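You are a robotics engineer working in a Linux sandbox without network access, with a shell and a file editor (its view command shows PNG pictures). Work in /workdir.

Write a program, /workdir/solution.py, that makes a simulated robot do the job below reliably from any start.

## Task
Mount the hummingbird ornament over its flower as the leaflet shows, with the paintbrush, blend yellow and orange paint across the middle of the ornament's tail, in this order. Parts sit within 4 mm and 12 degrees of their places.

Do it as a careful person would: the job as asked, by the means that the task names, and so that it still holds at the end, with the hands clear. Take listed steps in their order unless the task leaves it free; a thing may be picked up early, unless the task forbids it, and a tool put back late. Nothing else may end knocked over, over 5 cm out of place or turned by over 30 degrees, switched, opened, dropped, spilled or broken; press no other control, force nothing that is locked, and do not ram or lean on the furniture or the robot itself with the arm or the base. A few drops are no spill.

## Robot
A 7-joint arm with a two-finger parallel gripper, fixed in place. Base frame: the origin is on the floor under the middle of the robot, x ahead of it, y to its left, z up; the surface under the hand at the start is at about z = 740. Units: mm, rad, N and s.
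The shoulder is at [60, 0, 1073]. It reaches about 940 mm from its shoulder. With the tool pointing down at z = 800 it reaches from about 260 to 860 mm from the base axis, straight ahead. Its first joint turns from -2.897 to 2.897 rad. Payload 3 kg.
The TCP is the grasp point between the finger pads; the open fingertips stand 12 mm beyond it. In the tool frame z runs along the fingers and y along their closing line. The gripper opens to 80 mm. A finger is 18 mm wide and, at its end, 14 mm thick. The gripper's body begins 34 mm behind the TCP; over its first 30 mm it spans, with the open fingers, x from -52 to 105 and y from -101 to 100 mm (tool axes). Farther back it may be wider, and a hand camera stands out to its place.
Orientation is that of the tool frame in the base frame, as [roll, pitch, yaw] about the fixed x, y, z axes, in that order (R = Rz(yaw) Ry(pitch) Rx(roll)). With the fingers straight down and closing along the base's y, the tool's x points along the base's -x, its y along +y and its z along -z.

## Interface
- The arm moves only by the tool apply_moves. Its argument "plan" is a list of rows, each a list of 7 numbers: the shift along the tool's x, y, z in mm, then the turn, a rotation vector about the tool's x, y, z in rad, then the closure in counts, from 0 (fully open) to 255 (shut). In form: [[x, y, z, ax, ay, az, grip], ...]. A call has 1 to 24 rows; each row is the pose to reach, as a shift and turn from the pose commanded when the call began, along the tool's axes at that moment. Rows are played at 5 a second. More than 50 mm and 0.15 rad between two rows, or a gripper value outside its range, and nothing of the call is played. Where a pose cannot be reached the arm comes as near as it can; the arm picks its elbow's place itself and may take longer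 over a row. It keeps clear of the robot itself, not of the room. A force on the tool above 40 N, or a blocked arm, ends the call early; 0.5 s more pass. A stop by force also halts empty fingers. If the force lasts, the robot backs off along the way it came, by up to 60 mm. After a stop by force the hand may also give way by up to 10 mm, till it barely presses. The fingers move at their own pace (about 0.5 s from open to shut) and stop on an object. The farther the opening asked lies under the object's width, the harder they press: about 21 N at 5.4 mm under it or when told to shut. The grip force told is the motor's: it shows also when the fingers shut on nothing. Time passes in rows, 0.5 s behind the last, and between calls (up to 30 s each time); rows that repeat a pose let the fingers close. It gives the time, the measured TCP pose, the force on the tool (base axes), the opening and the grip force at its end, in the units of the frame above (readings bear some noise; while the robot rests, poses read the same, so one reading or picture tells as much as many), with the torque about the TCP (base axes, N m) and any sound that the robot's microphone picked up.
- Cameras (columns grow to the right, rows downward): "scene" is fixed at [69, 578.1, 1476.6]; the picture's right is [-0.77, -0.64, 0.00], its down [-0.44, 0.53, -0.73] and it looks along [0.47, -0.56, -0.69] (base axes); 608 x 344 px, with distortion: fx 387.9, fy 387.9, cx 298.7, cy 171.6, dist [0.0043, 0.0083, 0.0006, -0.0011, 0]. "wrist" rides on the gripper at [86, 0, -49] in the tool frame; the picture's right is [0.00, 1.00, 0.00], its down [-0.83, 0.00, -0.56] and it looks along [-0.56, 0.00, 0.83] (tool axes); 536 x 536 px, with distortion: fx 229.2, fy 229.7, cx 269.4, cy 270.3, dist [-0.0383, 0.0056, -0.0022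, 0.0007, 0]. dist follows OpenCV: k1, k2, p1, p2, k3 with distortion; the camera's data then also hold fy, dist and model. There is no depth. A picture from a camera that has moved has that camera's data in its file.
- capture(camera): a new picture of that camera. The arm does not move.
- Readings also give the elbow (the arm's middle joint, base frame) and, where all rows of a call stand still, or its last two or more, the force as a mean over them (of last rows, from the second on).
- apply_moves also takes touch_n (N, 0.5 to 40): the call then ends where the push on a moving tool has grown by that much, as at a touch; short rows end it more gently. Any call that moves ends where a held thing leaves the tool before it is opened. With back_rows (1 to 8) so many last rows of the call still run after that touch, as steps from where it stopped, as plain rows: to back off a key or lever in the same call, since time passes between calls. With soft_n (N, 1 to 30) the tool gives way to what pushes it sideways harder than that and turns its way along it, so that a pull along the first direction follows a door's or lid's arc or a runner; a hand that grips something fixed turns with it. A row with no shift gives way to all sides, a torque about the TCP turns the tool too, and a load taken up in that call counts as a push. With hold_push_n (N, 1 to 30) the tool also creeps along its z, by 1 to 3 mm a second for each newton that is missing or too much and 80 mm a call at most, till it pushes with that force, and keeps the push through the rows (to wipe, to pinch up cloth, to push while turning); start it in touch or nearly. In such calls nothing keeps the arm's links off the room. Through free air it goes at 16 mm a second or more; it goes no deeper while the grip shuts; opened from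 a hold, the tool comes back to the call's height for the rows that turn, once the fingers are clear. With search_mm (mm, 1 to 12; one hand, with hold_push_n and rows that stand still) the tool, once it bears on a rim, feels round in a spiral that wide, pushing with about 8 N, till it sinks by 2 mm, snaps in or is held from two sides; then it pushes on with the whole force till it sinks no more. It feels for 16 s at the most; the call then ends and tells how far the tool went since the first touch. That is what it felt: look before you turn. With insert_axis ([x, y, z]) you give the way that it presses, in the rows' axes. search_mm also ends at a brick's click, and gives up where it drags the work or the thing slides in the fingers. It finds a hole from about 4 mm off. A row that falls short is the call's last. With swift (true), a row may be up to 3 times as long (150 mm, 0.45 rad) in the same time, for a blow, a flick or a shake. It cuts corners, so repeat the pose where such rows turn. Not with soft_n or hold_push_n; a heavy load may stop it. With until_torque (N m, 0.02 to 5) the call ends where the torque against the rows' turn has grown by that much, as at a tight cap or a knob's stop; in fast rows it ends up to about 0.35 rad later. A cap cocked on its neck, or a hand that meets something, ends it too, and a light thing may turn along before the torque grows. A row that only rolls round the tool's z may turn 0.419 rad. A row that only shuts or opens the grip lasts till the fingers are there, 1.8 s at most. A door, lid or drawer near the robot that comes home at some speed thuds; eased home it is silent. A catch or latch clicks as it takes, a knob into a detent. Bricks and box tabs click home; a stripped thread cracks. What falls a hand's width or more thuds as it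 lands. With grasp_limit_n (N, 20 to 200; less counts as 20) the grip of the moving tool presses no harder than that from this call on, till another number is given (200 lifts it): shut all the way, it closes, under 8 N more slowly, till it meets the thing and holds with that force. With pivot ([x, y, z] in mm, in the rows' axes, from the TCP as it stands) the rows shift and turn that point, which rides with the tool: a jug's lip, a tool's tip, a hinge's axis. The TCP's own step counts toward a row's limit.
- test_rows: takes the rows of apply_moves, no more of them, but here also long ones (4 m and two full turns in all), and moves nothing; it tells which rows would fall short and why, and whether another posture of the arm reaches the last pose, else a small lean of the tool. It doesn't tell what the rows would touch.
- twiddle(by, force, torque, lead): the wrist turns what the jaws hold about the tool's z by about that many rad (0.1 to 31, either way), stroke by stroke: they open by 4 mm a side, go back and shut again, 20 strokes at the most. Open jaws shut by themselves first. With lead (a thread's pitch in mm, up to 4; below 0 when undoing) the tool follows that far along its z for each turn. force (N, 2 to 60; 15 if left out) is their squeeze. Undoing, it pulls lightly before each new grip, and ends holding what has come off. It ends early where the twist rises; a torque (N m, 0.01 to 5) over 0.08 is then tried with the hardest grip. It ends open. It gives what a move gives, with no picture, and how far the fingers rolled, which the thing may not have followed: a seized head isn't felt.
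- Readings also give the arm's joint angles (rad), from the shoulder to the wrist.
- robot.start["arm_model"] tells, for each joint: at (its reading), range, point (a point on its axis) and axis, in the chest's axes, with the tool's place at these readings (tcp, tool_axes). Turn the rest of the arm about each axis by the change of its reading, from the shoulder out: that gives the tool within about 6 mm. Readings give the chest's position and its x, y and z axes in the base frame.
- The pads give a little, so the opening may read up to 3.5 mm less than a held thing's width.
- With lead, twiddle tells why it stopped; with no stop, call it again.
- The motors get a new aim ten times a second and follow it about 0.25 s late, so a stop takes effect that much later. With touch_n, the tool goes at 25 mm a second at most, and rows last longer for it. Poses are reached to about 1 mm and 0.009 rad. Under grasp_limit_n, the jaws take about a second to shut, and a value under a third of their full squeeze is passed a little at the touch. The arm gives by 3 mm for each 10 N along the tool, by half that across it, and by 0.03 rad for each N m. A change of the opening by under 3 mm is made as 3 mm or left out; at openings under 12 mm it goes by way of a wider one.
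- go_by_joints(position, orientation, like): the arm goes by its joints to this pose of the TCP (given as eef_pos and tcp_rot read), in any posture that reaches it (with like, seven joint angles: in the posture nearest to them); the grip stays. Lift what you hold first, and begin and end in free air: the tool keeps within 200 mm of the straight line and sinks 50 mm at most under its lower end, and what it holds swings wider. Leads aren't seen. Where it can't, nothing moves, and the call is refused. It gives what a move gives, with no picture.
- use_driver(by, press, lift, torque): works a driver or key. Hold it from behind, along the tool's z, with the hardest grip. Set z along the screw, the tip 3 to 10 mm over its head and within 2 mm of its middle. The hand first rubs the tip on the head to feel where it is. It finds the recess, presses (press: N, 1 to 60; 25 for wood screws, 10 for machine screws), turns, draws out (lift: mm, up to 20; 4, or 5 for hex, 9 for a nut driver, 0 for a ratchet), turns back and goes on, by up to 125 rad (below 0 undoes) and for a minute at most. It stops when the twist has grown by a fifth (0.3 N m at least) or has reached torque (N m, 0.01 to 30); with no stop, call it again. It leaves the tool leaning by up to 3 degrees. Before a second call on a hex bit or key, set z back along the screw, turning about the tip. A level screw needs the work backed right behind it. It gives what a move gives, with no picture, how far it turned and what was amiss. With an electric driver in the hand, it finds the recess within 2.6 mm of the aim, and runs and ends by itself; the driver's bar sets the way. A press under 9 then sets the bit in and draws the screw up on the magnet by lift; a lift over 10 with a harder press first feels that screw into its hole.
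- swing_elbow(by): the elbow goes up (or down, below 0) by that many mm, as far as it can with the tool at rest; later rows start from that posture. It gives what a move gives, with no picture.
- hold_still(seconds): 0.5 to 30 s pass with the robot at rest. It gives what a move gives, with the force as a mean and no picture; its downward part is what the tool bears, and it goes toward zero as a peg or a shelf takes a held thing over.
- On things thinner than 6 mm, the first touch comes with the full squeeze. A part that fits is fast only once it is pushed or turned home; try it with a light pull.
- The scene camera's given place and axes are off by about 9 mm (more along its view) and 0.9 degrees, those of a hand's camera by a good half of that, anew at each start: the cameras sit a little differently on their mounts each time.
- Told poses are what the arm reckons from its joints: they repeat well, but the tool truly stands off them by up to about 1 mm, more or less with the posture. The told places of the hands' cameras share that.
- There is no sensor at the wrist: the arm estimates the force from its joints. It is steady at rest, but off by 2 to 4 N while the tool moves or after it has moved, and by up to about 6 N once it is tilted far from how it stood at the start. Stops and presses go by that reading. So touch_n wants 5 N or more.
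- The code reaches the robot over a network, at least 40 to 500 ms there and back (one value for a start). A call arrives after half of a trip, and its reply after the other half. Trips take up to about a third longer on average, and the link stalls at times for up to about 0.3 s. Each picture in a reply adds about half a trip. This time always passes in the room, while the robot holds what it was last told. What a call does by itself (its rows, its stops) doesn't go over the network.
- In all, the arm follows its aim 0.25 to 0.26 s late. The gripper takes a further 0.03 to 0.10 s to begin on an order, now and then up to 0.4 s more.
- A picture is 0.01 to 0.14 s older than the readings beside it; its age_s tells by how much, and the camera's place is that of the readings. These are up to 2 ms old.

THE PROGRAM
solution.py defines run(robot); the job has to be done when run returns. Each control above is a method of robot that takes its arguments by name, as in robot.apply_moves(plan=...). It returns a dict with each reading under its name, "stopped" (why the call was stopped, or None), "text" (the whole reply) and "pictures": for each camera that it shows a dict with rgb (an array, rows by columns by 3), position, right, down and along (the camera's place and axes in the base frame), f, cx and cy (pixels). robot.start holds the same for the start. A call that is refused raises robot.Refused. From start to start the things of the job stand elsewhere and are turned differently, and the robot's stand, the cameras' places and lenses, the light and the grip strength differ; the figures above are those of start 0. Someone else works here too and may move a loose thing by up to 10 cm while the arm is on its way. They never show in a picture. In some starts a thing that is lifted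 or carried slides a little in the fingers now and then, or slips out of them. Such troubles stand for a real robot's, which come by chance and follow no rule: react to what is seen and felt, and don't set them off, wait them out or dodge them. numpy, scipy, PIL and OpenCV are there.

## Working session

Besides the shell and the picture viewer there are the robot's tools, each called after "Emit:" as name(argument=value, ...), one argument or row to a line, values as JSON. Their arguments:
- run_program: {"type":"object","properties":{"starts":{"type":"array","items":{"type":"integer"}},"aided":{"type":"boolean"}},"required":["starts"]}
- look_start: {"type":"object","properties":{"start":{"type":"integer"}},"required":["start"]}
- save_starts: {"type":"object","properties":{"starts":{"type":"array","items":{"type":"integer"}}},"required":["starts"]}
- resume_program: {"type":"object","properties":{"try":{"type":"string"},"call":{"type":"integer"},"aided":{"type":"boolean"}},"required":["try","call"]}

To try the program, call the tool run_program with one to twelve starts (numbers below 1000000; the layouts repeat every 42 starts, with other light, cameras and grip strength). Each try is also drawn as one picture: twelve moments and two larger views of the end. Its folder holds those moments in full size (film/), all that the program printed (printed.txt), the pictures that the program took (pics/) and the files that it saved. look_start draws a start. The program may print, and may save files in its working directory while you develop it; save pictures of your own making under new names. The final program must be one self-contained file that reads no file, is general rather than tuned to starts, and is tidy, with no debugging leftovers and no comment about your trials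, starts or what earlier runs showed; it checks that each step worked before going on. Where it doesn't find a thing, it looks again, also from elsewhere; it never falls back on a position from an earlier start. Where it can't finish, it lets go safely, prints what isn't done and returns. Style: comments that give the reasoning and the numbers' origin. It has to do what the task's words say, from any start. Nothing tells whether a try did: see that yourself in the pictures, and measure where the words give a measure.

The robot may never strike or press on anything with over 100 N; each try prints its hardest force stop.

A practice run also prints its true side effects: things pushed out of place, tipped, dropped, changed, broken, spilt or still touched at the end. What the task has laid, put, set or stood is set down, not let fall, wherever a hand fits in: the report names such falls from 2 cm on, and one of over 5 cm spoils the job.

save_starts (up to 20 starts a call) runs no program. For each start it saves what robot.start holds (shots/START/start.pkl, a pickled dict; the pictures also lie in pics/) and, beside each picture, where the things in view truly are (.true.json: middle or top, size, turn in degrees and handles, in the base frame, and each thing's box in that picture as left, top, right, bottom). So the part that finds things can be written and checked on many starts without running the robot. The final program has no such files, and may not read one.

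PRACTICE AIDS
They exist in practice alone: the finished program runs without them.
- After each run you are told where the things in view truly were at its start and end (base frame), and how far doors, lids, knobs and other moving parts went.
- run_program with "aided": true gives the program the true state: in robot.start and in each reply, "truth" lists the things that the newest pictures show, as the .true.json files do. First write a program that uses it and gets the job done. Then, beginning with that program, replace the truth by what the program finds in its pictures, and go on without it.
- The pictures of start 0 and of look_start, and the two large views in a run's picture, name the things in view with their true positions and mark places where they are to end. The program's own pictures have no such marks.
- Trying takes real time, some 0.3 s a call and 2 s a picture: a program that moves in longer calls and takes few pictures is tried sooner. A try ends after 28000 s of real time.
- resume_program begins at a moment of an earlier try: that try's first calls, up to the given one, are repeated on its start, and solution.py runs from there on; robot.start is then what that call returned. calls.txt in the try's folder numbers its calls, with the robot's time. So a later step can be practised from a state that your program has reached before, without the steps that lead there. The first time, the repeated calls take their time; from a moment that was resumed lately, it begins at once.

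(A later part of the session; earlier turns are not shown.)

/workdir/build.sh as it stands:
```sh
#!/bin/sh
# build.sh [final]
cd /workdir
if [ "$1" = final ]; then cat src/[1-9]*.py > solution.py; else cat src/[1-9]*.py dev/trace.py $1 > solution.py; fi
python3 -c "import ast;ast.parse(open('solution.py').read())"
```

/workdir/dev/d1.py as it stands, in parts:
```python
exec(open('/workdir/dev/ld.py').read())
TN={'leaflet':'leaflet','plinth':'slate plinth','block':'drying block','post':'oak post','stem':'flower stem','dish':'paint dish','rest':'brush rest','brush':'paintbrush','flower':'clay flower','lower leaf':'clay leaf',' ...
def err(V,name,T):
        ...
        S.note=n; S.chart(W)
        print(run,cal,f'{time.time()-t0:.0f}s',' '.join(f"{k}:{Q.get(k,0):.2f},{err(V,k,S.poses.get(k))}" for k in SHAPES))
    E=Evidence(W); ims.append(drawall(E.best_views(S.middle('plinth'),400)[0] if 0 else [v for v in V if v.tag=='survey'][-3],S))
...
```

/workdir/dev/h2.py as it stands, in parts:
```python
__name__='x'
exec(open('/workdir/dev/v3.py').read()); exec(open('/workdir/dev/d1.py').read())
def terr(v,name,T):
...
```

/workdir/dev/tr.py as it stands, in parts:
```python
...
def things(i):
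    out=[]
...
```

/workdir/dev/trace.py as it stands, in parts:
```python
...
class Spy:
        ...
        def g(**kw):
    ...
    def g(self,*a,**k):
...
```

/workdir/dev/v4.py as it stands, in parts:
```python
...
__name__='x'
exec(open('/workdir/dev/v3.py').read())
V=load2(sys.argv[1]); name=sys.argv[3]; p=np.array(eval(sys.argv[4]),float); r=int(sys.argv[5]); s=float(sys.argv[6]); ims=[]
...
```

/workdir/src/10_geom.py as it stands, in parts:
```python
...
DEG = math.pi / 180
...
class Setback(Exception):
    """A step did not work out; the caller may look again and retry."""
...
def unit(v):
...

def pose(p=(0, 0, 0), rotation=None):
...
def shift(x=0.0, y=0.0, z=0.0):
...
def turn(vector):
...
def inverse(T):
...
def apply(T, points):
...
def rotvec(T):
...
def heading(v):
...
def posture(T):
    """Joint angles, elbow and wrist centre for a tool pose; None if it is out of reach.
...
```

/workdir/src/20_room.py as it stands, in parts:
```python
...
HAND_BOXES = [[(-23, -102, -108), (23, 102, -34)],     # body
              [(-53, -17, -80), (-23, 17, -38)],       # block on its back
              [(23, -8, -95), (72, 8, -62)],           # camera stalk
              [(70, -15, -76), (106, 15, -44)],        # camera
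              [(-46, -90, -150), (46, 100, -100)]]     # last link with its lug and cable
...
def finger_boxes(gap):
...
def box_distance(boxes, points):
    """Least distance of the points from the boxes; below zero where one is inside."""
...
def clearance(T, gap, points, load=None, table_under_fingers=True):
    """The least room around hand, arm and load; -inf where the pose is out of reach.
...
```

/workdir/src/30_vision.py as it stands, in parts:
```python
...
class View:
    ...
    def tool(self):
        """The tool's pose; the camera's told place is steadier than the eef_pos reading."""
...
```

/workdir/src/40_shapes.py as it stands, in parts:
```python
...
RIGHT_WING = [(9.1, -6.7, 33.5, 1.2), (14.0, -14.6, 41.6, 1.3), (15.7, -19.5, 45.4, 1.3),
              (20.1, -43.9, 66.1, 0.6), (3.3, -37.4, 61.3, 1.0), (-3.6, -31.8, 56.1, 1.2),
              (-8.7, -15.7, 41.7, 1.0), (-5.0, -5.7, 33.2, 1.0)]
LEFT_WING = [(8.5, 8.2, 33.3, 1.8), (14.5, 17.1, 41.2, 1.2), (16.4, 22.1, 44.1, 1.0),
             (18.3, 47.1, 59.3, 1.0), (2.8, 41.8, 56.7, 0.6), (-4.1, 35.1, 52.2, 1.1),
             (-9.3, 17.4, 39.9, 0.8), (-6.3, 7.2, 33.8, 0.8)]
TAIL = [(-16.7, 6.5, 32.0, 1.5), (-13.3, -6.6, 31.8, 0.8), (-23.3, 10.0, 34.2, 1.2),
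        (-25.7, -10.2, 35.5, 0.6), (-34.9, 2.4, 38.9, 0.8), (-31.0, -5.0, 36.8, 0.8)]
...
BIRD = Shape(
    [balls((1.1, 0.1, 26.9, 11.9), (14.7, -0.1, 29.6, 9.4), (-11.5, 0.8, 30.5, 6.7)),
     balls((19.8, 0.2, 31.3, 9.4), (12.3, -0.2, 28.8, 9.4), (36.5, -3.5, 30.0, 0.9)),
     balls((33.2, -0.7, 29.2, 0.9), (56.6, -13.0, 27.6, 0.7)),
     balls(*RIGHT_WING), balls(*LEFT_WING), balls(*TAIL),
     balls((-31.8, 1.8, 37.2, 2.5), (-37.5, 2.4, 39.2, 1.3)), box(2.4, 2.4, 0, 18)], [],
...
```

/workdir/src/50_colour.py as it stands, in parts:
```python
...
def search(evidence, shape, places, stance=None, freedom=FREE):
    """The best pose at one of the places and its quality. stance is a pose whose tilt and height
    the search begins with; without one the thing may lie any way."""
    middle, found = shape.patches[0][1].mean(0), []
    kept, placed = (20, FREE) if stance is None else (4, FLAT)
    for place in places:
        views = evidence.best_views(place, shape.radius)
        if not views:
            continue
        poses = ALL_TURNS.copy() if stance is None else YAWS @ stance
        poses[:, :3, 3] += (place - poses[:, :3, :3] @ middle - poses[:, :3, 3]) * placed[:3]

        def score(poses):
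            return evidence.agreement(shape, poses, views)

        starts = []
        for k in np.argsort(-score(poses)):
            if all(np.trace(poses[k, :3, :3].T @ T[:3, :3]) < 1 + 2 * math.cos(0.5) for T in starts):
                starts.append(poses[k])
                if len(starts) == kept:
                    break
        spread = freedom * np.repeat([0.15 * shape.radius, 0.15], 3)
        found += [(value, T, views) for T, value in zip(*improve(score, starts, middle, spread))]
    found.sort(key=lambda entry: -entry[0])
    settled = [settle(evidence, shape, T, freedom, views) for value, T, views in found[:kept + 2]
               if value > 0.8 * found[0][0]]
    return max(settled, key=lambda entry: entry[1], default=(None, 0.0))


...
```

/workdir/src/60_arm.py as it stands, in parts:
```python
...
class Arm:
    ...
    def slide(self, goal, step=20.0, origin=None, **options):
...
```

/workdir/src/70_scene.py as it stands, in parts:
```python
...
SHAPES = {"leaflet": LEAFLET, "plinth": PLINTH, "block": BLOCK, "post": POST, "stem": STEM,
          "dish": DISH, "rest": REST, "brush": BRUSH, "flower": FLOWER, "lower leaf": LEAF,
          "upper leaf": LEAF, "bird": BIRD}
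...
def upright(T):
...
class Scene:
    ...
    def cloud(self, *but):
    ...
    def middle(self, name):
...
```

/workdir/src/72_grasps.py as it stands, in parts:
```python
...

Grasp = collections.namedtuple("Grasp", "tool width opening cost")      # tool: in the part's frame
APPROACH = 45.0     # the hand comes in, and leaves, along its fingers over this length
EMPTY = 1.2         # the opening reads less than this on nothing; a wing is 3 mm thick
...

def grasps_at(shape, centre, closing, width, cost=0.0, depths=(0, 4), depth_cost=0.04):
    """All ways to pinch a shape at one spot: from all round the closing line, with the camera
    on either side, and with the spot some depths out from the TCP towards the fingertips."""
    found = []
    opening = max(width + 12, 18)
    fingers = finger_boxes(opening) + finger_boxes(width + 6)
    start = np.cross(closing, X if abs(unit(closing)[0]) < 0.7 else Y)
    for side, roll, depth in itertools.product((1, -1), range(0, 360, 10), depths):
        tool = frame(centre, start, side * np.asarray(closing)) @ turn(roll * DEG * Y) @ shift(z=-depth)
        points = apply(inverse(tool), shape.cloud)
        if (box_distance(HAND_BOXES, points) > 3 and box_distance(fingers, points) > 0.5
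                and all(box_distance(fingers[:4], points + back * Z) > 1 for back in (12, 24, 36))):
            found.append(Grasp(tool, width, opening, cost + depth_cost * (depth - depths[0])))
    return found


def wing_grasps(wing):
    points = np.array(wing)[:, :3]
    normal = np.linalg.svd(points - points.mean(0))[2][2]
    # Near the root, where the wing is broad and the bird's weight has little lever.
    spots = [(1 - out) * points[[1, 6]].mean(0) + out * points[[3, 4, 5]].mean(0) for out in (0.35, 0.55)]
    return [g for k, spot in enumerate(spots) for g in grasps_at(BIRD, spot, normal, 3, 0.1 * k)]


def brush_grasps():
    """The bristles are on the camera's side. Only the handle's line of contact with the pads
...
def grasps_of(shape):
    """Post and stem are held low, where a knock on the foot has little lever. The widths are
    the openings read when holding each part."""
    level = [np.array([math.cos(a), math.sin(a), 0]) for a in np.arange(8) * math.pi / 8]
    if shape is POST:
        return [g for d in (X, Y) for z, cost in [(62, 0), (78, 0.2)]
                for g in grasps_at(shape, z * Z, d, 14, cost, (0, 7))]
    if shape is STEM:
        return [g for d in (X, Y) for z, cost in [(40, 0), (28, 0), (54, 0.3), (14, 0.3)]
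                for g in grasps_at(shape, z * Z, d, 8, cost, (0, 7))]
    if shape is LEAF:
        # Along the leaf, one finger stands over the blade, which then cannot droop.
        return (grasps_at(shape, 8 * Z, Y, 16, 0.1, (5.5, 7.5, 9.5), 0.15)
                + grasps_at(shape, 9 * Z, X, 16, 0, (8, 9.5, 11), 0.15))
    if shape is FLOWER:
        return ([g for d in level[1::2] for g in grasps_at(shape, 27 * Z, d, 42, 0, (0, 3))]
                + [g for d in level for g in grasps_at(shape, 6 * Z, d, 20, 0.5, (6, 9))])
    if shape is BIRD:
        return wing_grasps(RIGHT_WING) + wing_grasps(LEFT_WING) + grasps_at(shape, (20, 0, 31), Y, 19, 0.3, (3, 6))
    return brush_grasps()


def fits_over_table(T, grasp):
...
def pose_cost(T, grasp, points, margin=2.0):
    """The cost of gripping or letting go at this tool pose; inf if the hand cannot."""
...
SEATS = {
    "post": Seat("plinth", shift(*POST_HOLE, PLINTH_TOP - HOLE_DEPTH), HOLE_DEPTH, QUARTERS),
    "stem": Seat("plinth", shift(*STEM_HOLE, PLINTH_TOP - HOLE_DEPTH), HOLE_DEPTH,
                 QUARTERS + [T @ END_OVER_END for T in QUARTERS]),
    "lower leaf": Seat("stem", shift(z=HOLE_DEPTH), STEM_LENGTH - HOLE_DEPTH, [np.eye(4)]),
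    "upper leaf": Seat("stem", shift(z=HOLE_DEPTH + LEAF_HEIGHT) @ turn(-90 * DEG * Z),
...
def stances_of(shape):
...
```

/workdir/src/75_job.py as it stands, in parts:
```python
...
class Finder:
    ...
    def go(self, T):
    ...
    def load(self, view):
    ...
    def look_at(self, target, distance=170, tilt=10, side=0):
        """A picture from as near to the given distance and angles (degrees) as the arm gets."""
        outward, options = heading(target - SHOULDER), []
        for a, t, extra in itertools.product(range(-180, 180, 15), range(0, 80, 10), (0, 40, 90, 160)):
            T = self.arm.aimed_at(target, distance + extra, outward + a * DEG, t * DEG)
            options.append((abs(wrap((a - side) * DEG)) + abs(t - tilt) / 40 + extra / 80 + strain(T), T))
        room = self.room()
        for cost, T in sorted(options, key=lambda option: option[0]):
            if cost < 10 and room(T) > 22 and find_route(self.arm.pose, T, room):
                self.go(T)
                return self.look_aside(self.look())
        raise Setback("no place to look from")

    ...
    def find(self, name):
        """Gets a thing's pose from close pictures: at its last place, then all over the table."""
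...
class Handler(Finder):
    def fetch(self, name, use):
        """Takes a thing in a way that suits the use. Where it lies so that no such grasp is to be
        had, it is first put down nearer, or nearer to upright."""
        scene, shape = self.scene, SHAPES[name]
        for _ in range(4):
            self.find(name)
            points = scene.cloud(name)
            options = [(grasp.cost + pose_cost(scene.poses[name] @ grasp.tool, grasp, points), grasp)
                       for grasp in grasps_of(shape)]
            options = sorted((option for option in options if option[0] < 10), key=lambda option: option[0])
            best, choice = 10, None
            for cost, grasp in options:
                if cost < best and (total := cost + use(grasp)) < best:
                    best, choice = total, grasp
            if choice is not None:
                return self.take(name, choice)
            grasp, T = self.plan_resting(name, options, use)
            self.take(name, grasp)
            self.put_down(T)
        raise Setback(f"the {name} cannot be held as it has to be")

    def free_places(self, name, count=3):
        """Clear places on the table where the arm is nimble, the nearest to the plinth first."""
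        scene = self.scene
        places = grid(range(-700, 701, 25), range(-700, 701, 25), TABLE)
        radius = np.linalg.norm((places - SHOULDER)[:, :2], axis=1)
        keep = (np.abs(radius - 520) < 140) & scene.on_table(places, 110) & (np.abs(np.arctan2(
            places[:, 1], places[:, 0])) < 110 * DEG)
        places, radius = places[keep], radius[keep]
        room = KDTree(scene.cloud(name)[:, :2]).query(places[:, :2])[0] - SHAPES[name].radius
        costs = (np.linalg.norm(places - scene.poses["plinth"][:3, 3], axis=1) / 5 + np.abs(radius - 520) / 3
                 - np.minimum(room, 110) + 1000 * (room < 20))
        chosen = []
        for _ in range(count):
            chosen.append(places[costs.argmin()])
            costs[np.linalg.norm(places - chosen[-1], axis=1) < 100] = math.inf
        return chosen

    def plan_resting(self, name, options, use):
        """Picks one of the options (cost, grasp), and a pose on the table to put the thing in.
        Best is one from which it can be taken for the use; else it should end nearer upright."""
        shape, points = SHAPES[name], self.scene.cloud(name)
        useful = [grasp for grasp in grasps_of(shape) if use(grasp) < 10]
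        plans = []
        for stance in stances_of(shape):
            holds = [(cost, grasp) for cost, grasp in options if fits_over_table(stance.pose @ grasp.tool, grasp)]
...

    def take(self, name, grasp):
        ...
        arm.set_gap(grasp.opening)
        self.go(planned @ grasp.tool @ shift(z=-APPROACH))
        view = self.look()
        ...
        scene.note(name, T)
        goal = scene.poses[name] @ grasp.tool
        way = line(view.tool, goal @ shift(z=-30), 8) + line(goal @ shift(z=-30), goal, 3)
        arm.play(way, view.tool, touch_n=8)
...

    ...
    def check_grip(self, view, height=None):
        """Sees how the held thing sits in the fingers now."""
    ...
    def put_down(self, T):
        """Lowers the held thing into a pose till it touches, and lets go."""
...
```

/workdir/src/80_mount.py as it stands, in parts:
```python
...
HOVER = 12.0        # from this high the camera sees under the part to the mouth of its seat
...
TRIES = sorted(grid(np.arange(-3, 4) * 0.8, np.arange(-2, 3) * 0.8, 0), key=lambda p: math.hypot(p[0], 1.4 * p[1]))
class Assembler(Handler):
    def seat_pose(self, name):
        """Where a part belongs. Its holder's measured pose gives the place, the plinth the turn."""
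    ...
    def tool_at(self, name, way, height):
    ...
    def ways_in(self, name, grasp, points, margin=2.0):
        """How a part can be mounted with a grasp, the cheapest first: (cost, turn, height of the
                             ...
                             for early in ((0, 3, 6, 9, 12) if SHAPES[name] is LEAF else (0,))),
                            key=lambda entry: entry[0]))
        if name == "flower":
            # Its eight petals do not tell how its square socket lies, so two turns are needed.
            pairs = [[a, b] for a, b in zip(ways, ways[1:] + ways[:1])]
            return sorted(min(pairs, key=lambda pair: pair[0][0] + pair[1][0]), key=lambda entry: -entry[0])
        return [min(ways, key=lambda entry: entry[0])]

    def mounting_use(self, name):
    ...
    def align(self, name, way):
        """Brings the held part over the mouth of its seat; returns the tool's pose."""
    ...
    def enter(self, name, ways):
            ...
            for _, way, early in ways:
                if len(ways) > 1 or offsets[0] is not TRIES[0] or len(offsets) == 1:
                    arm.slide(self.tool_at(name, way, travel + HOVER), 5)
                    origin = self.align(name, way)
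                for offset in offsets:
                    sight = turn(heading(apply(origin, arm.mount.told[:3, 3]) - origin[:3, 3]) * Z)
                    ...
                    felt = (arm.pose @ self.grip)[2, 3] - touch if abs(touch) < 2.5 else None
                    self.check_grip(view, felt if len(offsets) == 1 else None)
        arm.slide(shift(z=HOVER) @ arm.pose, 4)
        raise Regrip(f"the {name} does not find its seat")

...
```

```bash
cd /workdir && python3 - <<'EOF'
def sub(path, old, new, count=1):
    s=open(path).read(); assert old in s, (path, old[:60]); open(path,'w').write(s.replace(old,new,count))
sub('src/80_mount.py','''                if len(ways) > 1 or offsets[0] is not TRIES[0] or len(offsets) == 1:
                    arm.slide(self.tool_at(name, way, travel + HOVER), 5)
                    origin = self.align(name, way)
''','''                origin = self.align(name, way)
''')
sub('src/80_mount.py','''                    self.check_grip(view, felt if len(offsets) == 1 else None)
        arm.slide(shift(z=HOVER) @ arm.pose, 4)
''','''                    self.check_grip(view, felt if len(offsets) == 1 else None)
                arm.slide(shift(z=HOVER - 3) @ arm.pose, 4)
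''')
EOF
cat > dev/p2.py <<'EOF'
# planning on the true layouts
__name__='x'
exec(open('/workdir/dev/v3.py').read()); exec(open('/workdir/dev/d1.py').read())
from tr import things
L=pickle.load(open('runs/011_start0/log.pkl','rb')); B=L[43]['poses']['bird']; B0=inverse(shift(388,13,740)@turn(173*DEG*Z))@B
def layout(i):
    th=things(i); S=Scene((69,578,1476)); leaves=[t for t in th if t['name']=='clay leaf']
    for n in SHAPES:
        ts=[t for t in th if t['name']==TN[n]]
        if n=='upper leaf': ts=ts[1:]
        if not ts: continue
        t=ts[0]; Y_=turn(t['yaw']*DEG*Z); c=np.array(t['centre'])
        if n=='bird' and t['tilt']>45: T=shift(c[0],c[1],740)@Y_@B0
        elif n=='brush': T=shift(*c)@Y_
        else: T=shift(*c)@Y_@shift(*-SHAPES[n].middle); T[2,3]=744 if n in('post','stem') else 740
        S.poses[n]=T
    S.table=ConvexHull(np.array([(-900,-900),(1000,-900),(1000,900),(-900,900)]))
    J=(Painter if 'Painter' in globals() else Assembler).__new__(Painter if 'Painter' in globals() else Assembler); J.scene=S; J.held=None
    return J
class Done(Exception): pass
if sys.argv[0].endswith('p2.py'):
  for i in eval(sys.argv[1]):
    J=layout(i); S=J.scene; out=[]; t0=time.time()
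    if 'plinth' not in S.poses: print(i,'no plinth'); continue
    J.find=lambda n: None
    for name in SEATS:
        if name in S.poses:
            use=J.mounting_use(name); log=[]
            def take(n,g): log.append((g,S.poses[n],S.cloud(n)))
            def put(T): S.poses[name]=T; log.append(None)
            J.take,J.put_down=take,put
            try:
                J.fetch(name,use); g,T,pts=log[-1]; w=J.ways_in(name,g,pts)[0]
                out.append(f"{name[:5]} {'RE%d '%(len(log)//2) if len(log)>1 else ''}{g.cost:.1f}+{pose_cost(T@g.tool,g,pts):.1f}+{w[0]:.1f}"+(f" e{w[2]}{'x' if abs(g.tool[0,1])>.9 else 'y'}" if 'leaf' in name else ''))
            except Setback as e: out.append(f'{name} FAIL {e}')
        else: out.append(name+' -')
        S.poses[name]=J.seat_pose(name); S.mounted.append(name)
    print(i,' | '.join(out),f'{time.time()-t0:.0f}s',flush=True)
EOF
(python3 dev/p2.py "range(0,21)" > /tmp/a.txt 2>&1 &  python3 dev/p2.py "range(21,42)" > /tmp/b.txt 2>&1; wait); cat /tmp/a.txt /tmp/b.txt
```

```text
0 post 0.0+0.0+0.0 | stem 0.0+0.0+0.1 | lower 0.7+0.2+0.4 e3y | upper 0.4+0.7+0.1 e0x | flowe 0.0+0.0+0.0 | bird 0.0+0.2+0.8 7s
1 post 0.0+0.0+0.0 | stem 0.0+0.0+0.0 | lower 0.1+0.0+0.9 e9y | upper 0.2+0.0+0.0 e0x | flowe 0.0+0.1+0.1 | bird 0.0+0.2+0.7 3s
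2 post 0.0+0.0+0.0 | stem 0.0+0.0+0.0 | lower 0.1+0.1+0.8 e9y | upper 0.2+0.1+0.0 e0x | flowe 0.0+0.0+0.0 | bird FAIL no way to move the bird 5s
3 post 0.0+0.0+0.0 | stem 0.0+0.1+0.1 | lower 0.4+0.0+0.6 e9y | upper 0.2+0.1+0.1 e0x | flowe 0.0+0.1+0.1 | bird 0.0+0.1+0.4 4s
4 post 0.0+0.0+0.0 | stem 0.6+0.0+0.4 | lower 0.4+0.1+0.8 e3x | upper 0.0+0.1+1.2 e3x | flowe 0.0+0.0+0.0 | bird FAIL no way to move the bird 7s
5 post 0.0+0.0+0.0 | stem 0.0+0.1+0.1 | lower 0.7+0.1+0.4 e6y | upper 0.4+0.1+0.1 e0x | flowe 0.0+0.1+0.1 | bird 0.0+0.0+0.6 3s
6 post 0.0+0.0+0.0 | stem 0.0+0.0+0.1 | lower 0.4+0.1+0.5 e9y | upper 0.4+0.7+0.1 e0x | flowe 0.0+0.0+0.0 | bird 0.0+0.2+0.4 3s
7 post 0.0+0.0+0.0 | stem 0.0+0.0+0.1 | lower 0.4+0.1+0.5 e9y | upper 0.2+0.2+0.1 e0x | flowe 0.0+0.1+0.1 | bird FAIL no way to move the bird 5s
8 post 0.0+0.0+0.0 | stem 0.0+0.1+0.3 | lower 0.4+0.6+1.0 e12y | upper 0.7+0.1+0.2 e0y | flowe 0.0+0.0+0.1 | bird 0.0+0.1+0.4 5s
9 post 0.0+0.0+0.0 | stem 0.0+0.1+0.1 | lower 0.4+0.3+0.3 e3x | upper 0.2+0.0+0.1 e0x | flowe 0.0+0.0+0.0 | bird 0.1+0.8+0.4 3s
10 post 0.0+0.0+0.0 | stem 0.0+0.0+0.0 | lower 0.4+0.1+0.4 e3x | upper 0.0+0.7+0.2 e0x | flowe 0.0+0.0+0.0 | bird 0.0+0.0+0.6 6s
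11 post 0.0+0.0+0.0 | stem 0.0+0.0+0.1 | lower 0.4+0.1+0.3 e3x | upper 0.7+0.1+1.4 e12y | flowe 0.0+0.0+0.0 | bird 0.0+0.1+0.4 3s
12 post 0.0+0.0+0.0 | stem 0.0+0.0+0.0 | lower 0.4+0.1+0.5 e9y | upper 0.0+0.7+0.1 e0x | flowe 0.0+0.0+0.0 | bird FAIL no way to move the bird 5s
13 post 0.0+0.0+0.0 | stem 0.0+0.0+0.1 | lower 0.4+0.1+0.3 e3x | upper 0.2+0.2+0.0 e0x | flowe 0.0+0.0+0.0 | bird FAIL no way to move the bird 6s
14 post 0.0+0.0+0.0 | stem 0.0+0.1+0.3 | lower 0.4+1.3+0.3 e3x | upper 0.4+0.1+0.4 e0x | flowe 0.0+0.0+0.0 | bird 0.0+0.0+0.4 5s
15 post 0.0+0.0+0.0 | stem 0.0+0.1+0.3 | lower 0.7+0.2+2.0 e3y | upper 0.2+0.5+0.2 e0x | flowe 0.0+0.0+0.0 | bird 0.0+0.0+0.4 6s
16 post 0.0+0.0+0.0 | stem 0.0+0.0+0.1 | lower 0.4+0.1+0.4 e3x | upper 0.2+0.3+0.0 e0x | flowe 0.0+0.0+0.0 | bird 0.0+0.0+0.5 4s
17 post 0.0+0.0+0.1 | stem 0.0+0.2+0.2 | lower 0.4+0.2+0.3 e3x | upper 0.7+0.1+0.2 e0y | flowe 0.0+0.2+0.2 | bird 0.4+0.6+2.1 3s
18 post 0.0+0.0+0.0 | stem 0.0+0.1+0.1 | lower 0.7+0.1+0.4 e6y | upper 0.2+0.0+0.1 e0x | flowe 0.0+0.0+0.0 | bird 0.1+0.6+0.7 3s
19 post 0.0+0.0+0.0 | stem 0.0+0.1+0.3 | lower 0.7+0.5+0.5 e3y | upper 0.2+0.0+0.4 e0x | flowe 0.0+0.0+0.0 | bird 0.0+0.1+0.7 5s
20 post 0.0+0.0+0.0 | stem 0.0+0.0+0.2 | lower 0.1+0.0+0.7 e9y | upper 0.7+0.1+0.2 e0y | flowe 0.0+0.0+0.0 | bird 0.0+0.2+0.4 4s
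21 post 0.0+0.0+0.0 | stem 0.0+0.0+0.1 | lower 0.4+0.1+0.3 e3x | upper 0.2+0.0+0.0 e0x | flowe 0.0+0.0+0.0 | bird 0.0+0.0+0.5 7s
22 post 0.0+0.0+0.0 | stem 0.0+0.1+0.1 | lower 0.1+0.0+0.7 e9y | upper 0.2+0.0+0.1 e0x | flowe 0.0+0.1+0.0 | bird 0.0+0.2+0.5 3s
23 post 0.0+0.1+0.1 | stem 0.0+0.1+0.1 | lower 0.4+0.1+0.3 e3x | upper 0.2+0.3+0.1 e0x | flowe 0.0+0.0+0.0 | bird 0.0+0.0+0.5 4s
24 post 0.0+0.0+0.0 | stem 0.3+0.0+0.1 | lower 0.4+0.1+0.8 e12y | upper 0.0+0.3+0.8 e6x | flowe 0.0+0.0+0.0 | bird RE2 0.0+0.2+0.4 8s
25 post 0.0+0.0+0.0 | stem 0.0+0.1+0.3 | lower 0.4+0.2+0.3 e3x | upper 0.2+0.0+0.3 e0x | flowe 0.0+0.1+0.1 | bird 0.0+0.0+0.4 6s
26 post 0.0+0.0+0.0 | stem 0.0+0.1+0.1 | lower 0.1+0.0+0.8 e9y | upper 0.0+0.0+0.2 e0x | flowe 0.0+0.1+0.1 | bird 0.0+0.2+0.6 4s
27 post 0.0+0.0+0.0 | stem 0.0+0.0+0.1 | lower 0.4+0.0+0.8 e12y | upper 0.2+0.0+0.1 e0x | flowe 0.0+0.0+0.0 | bird FAIL no way to move the bird 3s
28 post 0.0+0.1+0.1 | stem 0.0+0.1+0.4 | lower 0.7+0.1+0.6 e0y | upper RE1 0.4+0.1+0.6 e0x | flowe 0.0+0.1+0.1 | bird 0.0+0.1+0.9 7s
29 post 0.0+0.0+0.0 | stem 0.0+0.0+0.0 | lower 0.4+0.4+0.3 e3x | upper 0.0+0.1+0.1 e0x | flowe 0.0+0.1+0.0 | bird 0.0+0.1+0.5 4s
30 post 0.0+0.0+0.0 | stem 0.0+0.0+0.1 | lower 0.1+0.1+0.6 e9y | upper 0.2+0.1+0.0 e0x | flowe 0.0+0.1+0.1 | bird RE1 0.0+0.1+0.5 8s
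31 post 0.0+0.0+0.0 | stem 0.0+0.0+0.0 | lower 0.4+0.1+0.3 e3x | upper 0.0+0.0+0.1 e0x | flower FAIL no way to move the flower | bird FAIL no way to move the bird 18s
32 post 0.0+0.0+0.0 | stem 0.0+0.0+0.1 | lower 0.4+0.2+0.8 e12y | upper 0.0+0.0+0.1 e0x | flowe 0.0+0.1+0.1 | bird 0.2+0.6+1.5 2s
33 post 0.0+0.0+0.0 | stem 0.0+0.0+0.1 | lower 0.4+0.1+0.3 e3x | upper 0.4+0.3+0.1 e0x | flowe 0.0+0.0+0.0 | bird 0.0+0.3+0.4 2s
34 post 0.0+0.0+0.0 | stem 0.0+0.0+0.1 | lower 0.4+0.1+0.3 e3x | upper 0.2+0.0+0.0 e0x | flowe 0.0+0.0+0.0 | bird 0.0+0.1+0.5 3s
35 post 0.0+0.0+0.0 | stem 0.0+0.1+0.1 | lower 0.1+0.2+0.8 e9y | upper 0.4+0.2+0.1 e0x | flowe 0.0+0.1+0.0 | bird 0.0+0.3+0.8 5s
36 post 0.0+0.0+0.0 | stem 0.0+0.1+0.1 | lower 0.4+0.1+0.3 e3x | upper 0.4+0.2+0.1 e0x | flowe 0.0+0.0+0.0 | bird 0.0+0.0+0.4 4s
37 post 0.0+0.0+0.0 | stem 0.0+0.1+0.2 | lower 0.4+0.2+1.1 e9y | upper 0.2+0.0+0.6 e0x | flowe 0.0+0.0+0.0 | bird 0.0+0.1+0.4 4s
38 post 0.0+0.0+0.0 | stem 0.3+0.0+0.1 | lower 0.4+0.1+0.3 e3x | upper 0.0+0.1+0.5 e0x | flowe 0.0+0.0+0.0 | bird 0.0+0.0+0.5 4s
39 post 0.0+0.0+0.0 | stem 0.0+0.0+0.3 | lower 0.1+0.0+0.9 e9y | upper 0.0+0.0+0.3 e0x | flowe 0.0+0.0+0.0 | bird 0.0+0.0+0.5 4s
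40 post 0.0+0.0+0.0 | stem 0.0+0.0+0.1 | lower 0.4+0.2+0.3 e3x | upper 0.0+0.0+0.2 e0x | flowe 0.0+0.0+0.0 | bird 0.0+0.1+0.4 3s
41 post 0.0+0.0+0.0 | stem 0.3+0.0+0.1 | lower 0.1+0.6+1.2 e9y | upper 0.0+0.0+0.6 e0x | flowe 0.0+0.1+0.1 | bird 0.0+0.0+0.4 4s
```

```bash
cd /workdir && cat > dev/p3.py <<'EOF'
exec(open('/workdir/dev/p2.py').read())
for i,name in [(2,'bird'),(4,'bird'),(7,'bird'),(12,'bird'),(13,'bird'),(27,'bird'),(31,'bird'),(31,'flower'),(17,'flower'),(24,'bird'),(30,'bird'),(28,'upper leaf')]:
    J=layout(i); S=J.scene; T=S.poses[name]; pts=S.cloud(name); G=grasps_of(SHAPES[name]); t=[t for t in things(i) if t['name']==TN[name]][0]
    c=S.middle(name); ft=[g for g in G if fits_over_table(T@g.tool,g)]; re=[g for g in ft if posture(T@g.tool) is not None]; cl=[g for g in re if clearance(T@g.tool,g.opening,pts,table_under_fingers=False)>2]
    print(i,name,c.round(),'r',round(np.hypot(c[0]-60,c[1])),'yaw',t['yaw'],'tilt',t['tilt'],'table',len(ft),'reach',len(re),'clear',len(cl),'cost',sorted(round(pose_cost(T@g.tool,g,pts),1) for g in cl)[:5],'near',[(n,round(KDTree(apply(SHAPES[n].cloud and 0 if 0 else S.poses[n],SHAPES[n].cloud)).query(apply(T,SHAPES[name].cloud))[0].min())) for n in S.poses if n!=name and np.linalg.norm(S.middle(n)-c)<SHAPES[n].radius+130])
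J=layout(0); T=J.scene.poses['bird']; print(-T[2,:3])
for g in grasps_of(BIRD):
    if fits_over_table(T@g.tool,g): print(g.tool[:3,3].round(),round(math.acos(-(T@g.tool)[2,2])/DEG),round(heading((inverse(turn(173*DEG*Z))@T@g.tool)[:3,2])/DEG),round((T@g.tool)[2,0],1),end='; ')
print(); print([( (-s.pose[2,:3]).round(2).tolist(),sum(fits_over_table(s.pose@g.tool,g) for g in grasps_of(BIRD))) for s in stances_of(BIRD) if s.fall==0])
EOF
python3 dev/p3.py
```

```text
2 bird [778. 469. 758.] r 858 yaw 154.0 tilt 51 table 85 reach 0 clear 0 cost [] near [('post', 109)]
4 bird [784. 479. 758.] r 868 yaw -52.0 tilt 51 table 85 reach 0 clear 0 cost [] near [('block', 15), ('post', 120)]
7 bird [711. 456. 773.] r 795 yaw 29.0 tilt 0 table 3 reach 0 clear 0 cost [] near [('block', 2), ('post', 87)]
12 bird [676. 500. 773.] r 793 yaw -136.0 tilt 13 table 3 reach 0 clear 0 cost [] near [('post', 93)]
13 bird [878. 385. 758.] r 904 yaw 27.0 tilt 51 table 85 reach 0 clear 0 cost [] near [('block', 78)]
27 bird [788. 459. 773.] r 861 yaw 98.0 tilt 39 table 3 reach 0 clear 0 cost [] near [('post', 77)]
31 bird [753. 350. 773.] r 776 yaw 1.0 tilt 0 table 3 reach 0 clear 0 cost [] near [('post', 80), ('flower', 39)]
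31 flower [854. 367. 755.] r 875 yaw -28.0 tilt 0 table 144 reach 8 clear 4 cost [inf, inf, inf, inf] near [('bird', 39)]
17 flower [844. 327. 755.] r 849 yaw -5.0 tilt 0 table 144 reach 24 clear 22 cost [0.1, 0.1, 0.2, 0.2, 0.2] near []
24 bird [126. 760. 773.] r 763 yaw -160.0 tilt 39 table 3 reach 3 clear 2 cost [np.float64(0.4), np.float64(0.9)] near [('block', 11), ('post', 67), ('stem', 114)]
30 bird [799. 397. 758.] r 839 yaw 14.0 tilt 51 table 85 reach 16 clear 16 cost [0.1, 0.1, 0.1, 0.1, 0.1] near [('block', 81)]
28 upper leaf [521. 132. 746.] r 480 yaw -42.0 tilt 0 table 41 reach 31 clear 30 cost [0.1, 0.1, 0.1, 0.1, 0.1] near [('plinth', 30), ('block', 58), ('post', 96), ('stem', 85)]
[ 0.47  0.62 -0.63]
[  4. -23.  48.] 38 173 -0.6; [  5. -26.  51.] 38 173 -0.6; [  4. -23.  48.] 28 171 -0.5; [  4. -26.  51.] 28 171 -0.5; [  4. -23.  48.] 18 166 -0.3; [  3. -26.  51.] 18 166 -0.3; [  4. -23.  48.] 9 153 -0.1; [  3. -26.  51.] 9 153 -0.1; [  4. -23.  48.] 4 61 0.0; [  2. -26.  51.] 4 61 0.0; [  4. -23.  48.] 13 16 0.2; [  1. -25.  51.] 13 16 0.2; [  4. -23.  48.] 22 8 0.4; [  1. -25.  50.] 22 8 0.4; [  4. -23.  48.] 32 4 0.5; [  1. -25.  50.] 32 4 0.5; [  4. -23.  48.] 42 3 0.7; [  0. -24.  49.] 42 3 0.7; [  0. -24.  49.] 52 1 0.8; [  4. -23.  48.] 42 3 -0.7; [  0. -24.  49.] 42 3 -0.7; [  4. -23.  48.] 32 4 -0.5; [  1. -25.  50.] 32 4 -0.5; [  4. -23.  48.] 22 8 -0.4; [  1. -25.  50.] 22 8 -0.4; [  4. -23.  48.] 13 16 -0.2; [  1. -25.  51.] 13 16 -0.2; [  4. -23.  48.] 4 61 -0.0; [  2. -26.  51.] 4 61 -0.0; [  4. -23.  48.] 9 153 0.1; [  3. -26.  51.] 9 153 0.1; [  4. -23.  48.] 18 166 0.3; [  3. -26.  51.] 18 166 0.3; [  4. -23.  48.] 28 171 0.5; [  4. -26.  51.] 28 171 0.5; [  4. -23.  48.] 38 173 0.6; [  5. -26.  51.] 38 173 0.6; [  5. -26.  51.] 48 175 0.7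; [  6. -26.  51.] 58 176 0.8; [  7. -25.  50.] 68 177 0.9; [  5. -28.  52.] 38 173 -0.6; [  6. -31.  55.] 38 173 -0.6; [  5. -28.  52.] 28 171 -0.5; [  5. -31.  55.] 28 171 -0.5; [  5. -28.  52.] 18 166 -0.3; [  4. -31.  55.] 18 166 -0.3; [  5. -28.  52.] 9 153 -0.1; [  3. -30.  55.] 9 153 -0.1; [  5. -28.  52.] 4 61 0.0; [  3. -30.  55.] 4 61 0.0; [  5. -28.  52.] 13 16 0.2; [  2. -30.  54.] 13 16 0.2; [  5. -28.  52.] 22 8 0.4; [  2. -29.  54.] 22 8 0.4; [  5. -28.  52.] 32 4 0.5; [  1. -29.  54.] 32 4 0.5; [  5. -28.  52.] 42 3 0.7; [  1. -29.  53.] 42 3 0.7; [  1. -28.  53.] 52 1 0.8; [  5. -28.  52.] 42 3 -0.7; [  1. -29.  53.] 42 3 -0.7; [  5. -28.  52.] 32 4 -0.5; [  1. -29.  54.] 32 4 -0.5; [  5. -28.  52.] 22 8 -0.4; [  2. -29.  54.] 22 8 -0.4; [  5. -28.  52.] 13 16 -0.2; [  2. -30.  54.] 13 16 -0.2; [  5. -28.  52.] 4 61 -0.0; [  3. -30.  55.] 4 61 -0.0; [  5. -28.  52.] 9 153 0.1; [  3. -30.  55.] 9 153 0.1; [  5. -28.  52.] 18 166 0.3; [  4. -31.  55.] 18 166 0.3; [  5. -28.  52.] 28 171 0.5; [  5. -31.  55.] 28 171 0.5; [  5. -28.  52.] 38 173 0.6; [  6. -31.  55.] 38 173 0.6; [  5. -28.  52.] 48 175 0.7; [  6. -30.  55.] 48 175 0.7; [  5. -28.  52.] 58 176 0.8; [  7. -30.  55.] 58 176 0.8; [  5. -28.  52.] 68 177 0.9; [  7. -30.  54.] 68 177 0.9; [  5. -28.  52.] 78 177 1.0; [  8. -29.  54.] 78 177 1.0; 
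[([-0.21, 0.81, -0.55], np.int64(85)), ([0.7, 0.06, 0.71], np.int64(2)), ([-0.17, -0.86, -0.49], np.int64(94)), ([0.48, 0.63, -0.62], np.int64(85)), ([-0.43, 0.05, 0.9], np.int64(15))]
```

```bash
cd /workdir && python3 - <<'EOF'
def sub(path, old, new, count=1):
    s=open(path).read(); assert old in s, (path, old[:60]); open(path,'w').write(s.replace(old,new,count))
sub('src/72_grasps.py','''def wing_grasps(wing):
    points = np.array(wing)[:, :3]
    normal = np.linalg.svd(points - points.mean(0))[2][2]
    # Near the root, where the wing is broad and the bird's weight has little lever.
    spots = [(1 - out) * points[[1, 6]].mean(0) + out * points[[3, 4, 5]].mean(0) for out in (0.35, 0.55)]
    return [g for k, spot in enumerate(spots) for g in grasps_at(BIRD, spot, normal, 3, 0.1 * k)]
''','''def bird_grasps():
    """Best is a wing near its root, where it is broad and a push on the peg has little lever.
    Head, tail and peg serve where the bird lies so that no wing can be had."""
    def normal(plate):
        return np.linalg.svd(plate - plate.mean(0))[2][2]

    tail = np.array(TAIL)[:, :3]
    found = (grasps_at(BIRD, (20, 0, 31), Y, 19, 1.0, (3, 6))
             + grasps_at(BIRD, tail.mean(0), normal(tail), 3, 1.5, (2, 7))
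             + grasps_at(BIRD, tail.mean(0), Y, 21, MOVING_ONLY, (2, 7))
             + [g for d in (X, Y) for g in grasps_at(BIRD, 7 * Z, d, 5, MOVING_ONLY, (4, 8))])
    for wing, out in itertools.product(np.array([RIGHT_WING, LEFT_WING])[..., :3], (0.35, 0.55)):
        spot = (1 - out) * wing[[1, 6]].mean(0) + out * wing[[3, 4, 5]].mean(0)
        found += grasps_at(BIRD, spot, normal(wing), 3, (out - 0.35) / 2, (0, 4, 9))
    return found
''')
sub('src/72_grasps.py','''    if shape is BIRD:
        return wing_grasps(RIGHT_WING) + wing_grasps(LEFT_WING) + grasps_at(shape, (20, 0, 31), Y, 19, 0.3, (3, 6))
    return brush_grasps()
''','''    return bird_grasps() if shape is BIRD else brush_grasps()


@functools.cache
def skew_grasps_of(shape):
    """Grasps on wing or tail that come in askew; the closing fingers turn the bird straight."""
    found = []
    for grasp, angle in itertools.product(grasps_of(shape), (-24, -12, 12, 24)):
        if grasp.width == 3 and grasp.cost < MOVING_ONLY:
            skewed = grasp._replace(opening=24, cost=MOVING_ONLY + grasp.cost + abs(angle) / 20, skew=angle * DEG)
            points = apply(inverse(entry(skewed)), shape.cloud)
            if all(box_distance(HAND_BOXES + finger_boxes(24), points + back * Z) > 1 for back in (0, 15, 30)):
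                found.append(skewed)
    return found
''')
sub('src/72_grasps.py','''Grasp = collections.namedtuple("Grasp", "tool width opening cost")      # tool: in the part's frame
''','''# tool: the tool's pose in the part's frame, once the fingers are shut.
Grasp = collections.namedtuple("Grasp", "tool width opening cost skew", defaults=[0.0])
MOVING_ONLY = 3.0   # grasps of this cost are not firm enough for mounting
''')
sub('src/72_grasps.py','''def grasps_at(shape''','''def entry(grasp):
    """The tool's pose in the part's frame before the fingers shut."""
    return grasp.tool @ shift(z=3) @ turn(grasp.skew * X) @ shift(z=-3)


def grasps_at(shape''')
s=open('src/75_job.py').read()
a=s.index("    def fetch(self"); b=s.index("    def free_places")
s=s[:a]+'''    def fetch(self, name, use):
        """Takes a thing in a way that suits the use. Where it lies so that no such grasp is to be
        had, it is first put down nearer, or nearer to upright."""
        for _ in range(5):
            self.find(name)
            options = self.grasp_options(name)
            best, choice = 10, None
            for cost, grasp in options:
                if grasp.cost < MOVING_ONLY and cost < best and (total := cost + use(grasp)) < best:
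                    best, choice = total, grasp
            if choice is not None:
                return self.take(name, choice)
            if options:
                self.move(name, options, use)
            else:
                self.make_room(name)
        raise Setback(f"the {name} cannot be held as it has to be")

    def grasp_options(self, name, *ignored):
        """The grasps that can be had of a thing as it lies, (cost, grasp), the cheapest first."""
        T, shape, points = self.scene.poses[name], SHAPES[name], self.scene.cloud(name, *ignored)
        options = [(grasp.cost + pose_cost(T @ entry(grasp), grasp, points), grasp)
                   for grasp in grasps_of(shape) + skew_grasps_of(shape)]
        return sorted((option for option in options if option[0] < math.inf), key=lambda option: option[0])

    def move(self, name, options, use):
        grasp, T = self.plan_resting(name, options, use)
        self.take(name, grasp)
        self.put_down(T)

    def make_room(self, name):
        """Moves away another of the loose parts, if that is what keeps the hand from a thing."""
        for other in SEATS:
            if other in self.scene.poses and other not in self.scene.mounted + [name] and self.grasp_options(name, other):
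                self.find(other)
                return self.move(other, self.grasp_options(other), lambda grasp: 0.0)
        raise Setback(f"the hand cannot get at the {name}")

'''+s[b:]
s=s.replace("useful = [grasp for grasp in grasps_of(shape) if use(grasp) < 10]","useful = [grasp for grasp in grasps_of(shape) if grasp.cost < 1 and use(grasp) < 10]")
s=s.replace("self.go(planned @ grasp.tool @ shift(z=-APPROACH))","self.go(planned @ entry(grasp) @ shift(z=-APPROACH))").replace("goal = scene.poses[name] @ grasp.tool\n","goal = scene.poses[name] @ entry(grasp)\n")
open('src/75_job.py','w').write(s)
sub('src/80_mount.py',"key=lambda entry: entry[0]))\n        if name","key=lambda option: option[0]))\n        if name")
s=open('src/80_mount.py').read().replace("key=lambda entry: -entry[0]","key=lambda option: -option[0]").replace("key=lambda entry: entry[0]","key=lambda option: option[0]"); open('src/80_mount.py','w').write(s)
s=open('src/50_colour.py').read().replace("lambda entry: -entry[0]","lambda option: -option[0]").replace("lambda entry: entry[1]","lambda option: option[1]"); open('src/50_colour.py','w').write(s)
s=open('dev/p2.py').read()
s=s.replace("def take(n,g): log.append((g,S.poses[n],S.cloud(n)))","def take(n,g): log.append((g,S.poses[n],S.cloud(n))); J.held=n; out.append(f'[{n} {g.tool[:3,3].round().tolist()} w{g.width} sk{g.skew/DEG:.0f} {pose_cost(S.poses[n]@entry(g),g,S.cloud(n)):.1f}]') if g.cost>=1 or n!=name else 0").replace("def put(T): S.poses[name]=T;","def put(T): S.poses[J.held]=T;")
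s=s.replace("if n=='bird' and t['tilt']>45:","if n=='bird' and t['tilt']>45 and c[2]<762:")
s=s.replace("        elif n=='brush'","""        elif n=='bird':
            ax=rotvec(B0)*(1,1,0); T=shift(*c)@Y_@turn(unit(ax)*t['tilt']*DEG)@shift(*-BIRD.middle); T[2,3]+=max(0,740-apply(T,BIRD.corners)[:,2].min())
        elif n=='brush'""")
open('dev/p2.py','w').write(s)
EOF
python3 - <<'EOF'
import sys; sys.path.insert(0,'/workdir/dev')
from tr import things
import numpy as np
for i in range(42):
    for t in things(i):
        if t['name']=='hummingbird ornament' and (t['tilt']!=51 or np.hypot(t['centre'][0]-60,t['centre'][1])>780): print(i,t['centre'],t['yaw'],t['tilt'],end=' | ')
EOF
echo; (python3 dev/p2.py "[2,4,7,12,13,27]" > /tmp/a.txt 2>&1 &  python3 dev/p2.py "[31,24,30,17,32]" > /tmp/b.txt 2>&1; wait); cat /tmp/a.txt /tmp/b.txt | sed 's/.*upper [^|]*|//'
```

```text
2 [779.0, 468.0, 758.0] 154.0 51 | 4 [784.0, 481.0, 758.0] -52.0 51 | 7 [711.0, 456.0, 773.0] 29.0 0 | 9 [747.0, 410.0, 758.0] 138.0 51 | 12 [676.0, 500.0, 771.0] -136.0 13 | 13 [876.0, 385.0, 758.0] 27.0 51 | 17 [619.0, 282.0, 773.0] -99.0 0 | 19 [732.0, 488.0, 758.0] -2.0 51 | 24 [126.0, 760.0, 763.0] -160.0 39 | 27 [788.0, 459.0, 763.0] 98.0 39 | 30 [797.0, 398.0, 758.0] 14.0 51 | 31 [753.0, 350.0, 773.0] 1.0 0 | 33 [810.0, 409.0, 758.0] -110.0 51 | 38 [395.0, 743.0, 758.0] 9.0 51 | 39 [-7.0, 795.0, 761.0] -33.0 60 | 
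 flowe 0.0+0.0+0.0 | [bird [5.0, -28.0, 52.0] w3 sk12 0.4] | bird RE1 0.0+0.0+0.4 18s
 flowe 0.0+0.0+0.0 | [bird [-27.0, -7.0, 36.0] w3 sk0 0.6] | bird 1.7+0.6+1.1 6s
 flowe 0.0+0.1+0.1 | [bird [4.0, -23.0, 48.0] w3 sk24 0.1] | bird RE1 0.0+0.1+0.5 14s
 flowe 0.0+0.0+0.0 | bird 0.3+0.6+1.2 4s
 flowe 0.0+0.0+0.0 | [bird [-30.0, -4.0, 37.0] w3 sk0 0.6] | bird 1.7+0.6+0.9 4s
 flowe 0.0+0.0+0.0 | [bird [4.0, -23.0, 48.0] w3 sk24 0.4] | bird RE1 0.0+0.0+0.6 9s
 [bird [4.0, -23.0, 48.0] w3 sk12 0.2] | flowe RE1 0.1+0.7+0.2 | bird 0.0+0.0+0.4 14s
 flowe 0.0+0.0+0.0 | bird RE1 0.0+0.3+0.4 10s
 flowe 0.0+0.1+0.1 | [bird [-27.0, -7.0, 36.0] w3 sk0 0.1] | bird 1.7+0.1+1.2 4s
 flowe 0.0+0.2+0.2 | [bird [24.0, 0.0, 36.0] w19 sk0 0.6] | bird 1.1+0.6+2.1 4s
 flowe 0.0+0.1+0.1 | bird 0.2+0.6+1.5 3s
```

```bash
cd /workdir && python3 - <<'EOF'
def sub(path, old, new, count=1):
    s=open(path).read(); assert old in s, (path, old[:60]); open(path,'w').write(s.replace(old,new,count))
sub('src/72_grasps.py','''    found = (grasps_at(BIRD, (20, 0, 31), Y, 19, 1.0, (3, 6))
             + grasps_at(BIRD, tail.mean(0), normal(tail), 3, 1.5, (2, 7))
             + grasps_at(BIRD, tail.mean(0), Y, 21, MOVING_ONLY, (2, 7))
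             + [g for d in (X, Y) for g in grasps_at(BIRD, 7 * Z, d, 5, MOVING_ONLY, (4, 8))])
''','''    found = (grasps_at(BIRD, (20, 0, 31), Y, 19, MOVING_ONLY, (3, 6))
             + grasps_at(BIRD, tail.mean(0), normal(tail), 3, MOVING_ONLY, (2, 7))
             + grasps_at(BIRD, tail.mean(0), Y, 21, MOVING_ONLY + 0.5, (2, 7))
             + [g for d in (X, Y) for g in grasps_at(BIRD, 7 * Z, d, 5, MOVING_ONLY, (4, 8))])
''')
sub('src/72_grasps.py',"if grasp.width == 3 and grasp.cost < MOVING_ONLY:","if grasp.width == 3:")
sub('src/72_grasps.py',"Head, tail and peg serve where the bird lies so that no wing can be had.","Head, tail and peg serve to move it, where it lies so that no wing can be had.")
EOF
./build.sh
```

```text
(no output)
```

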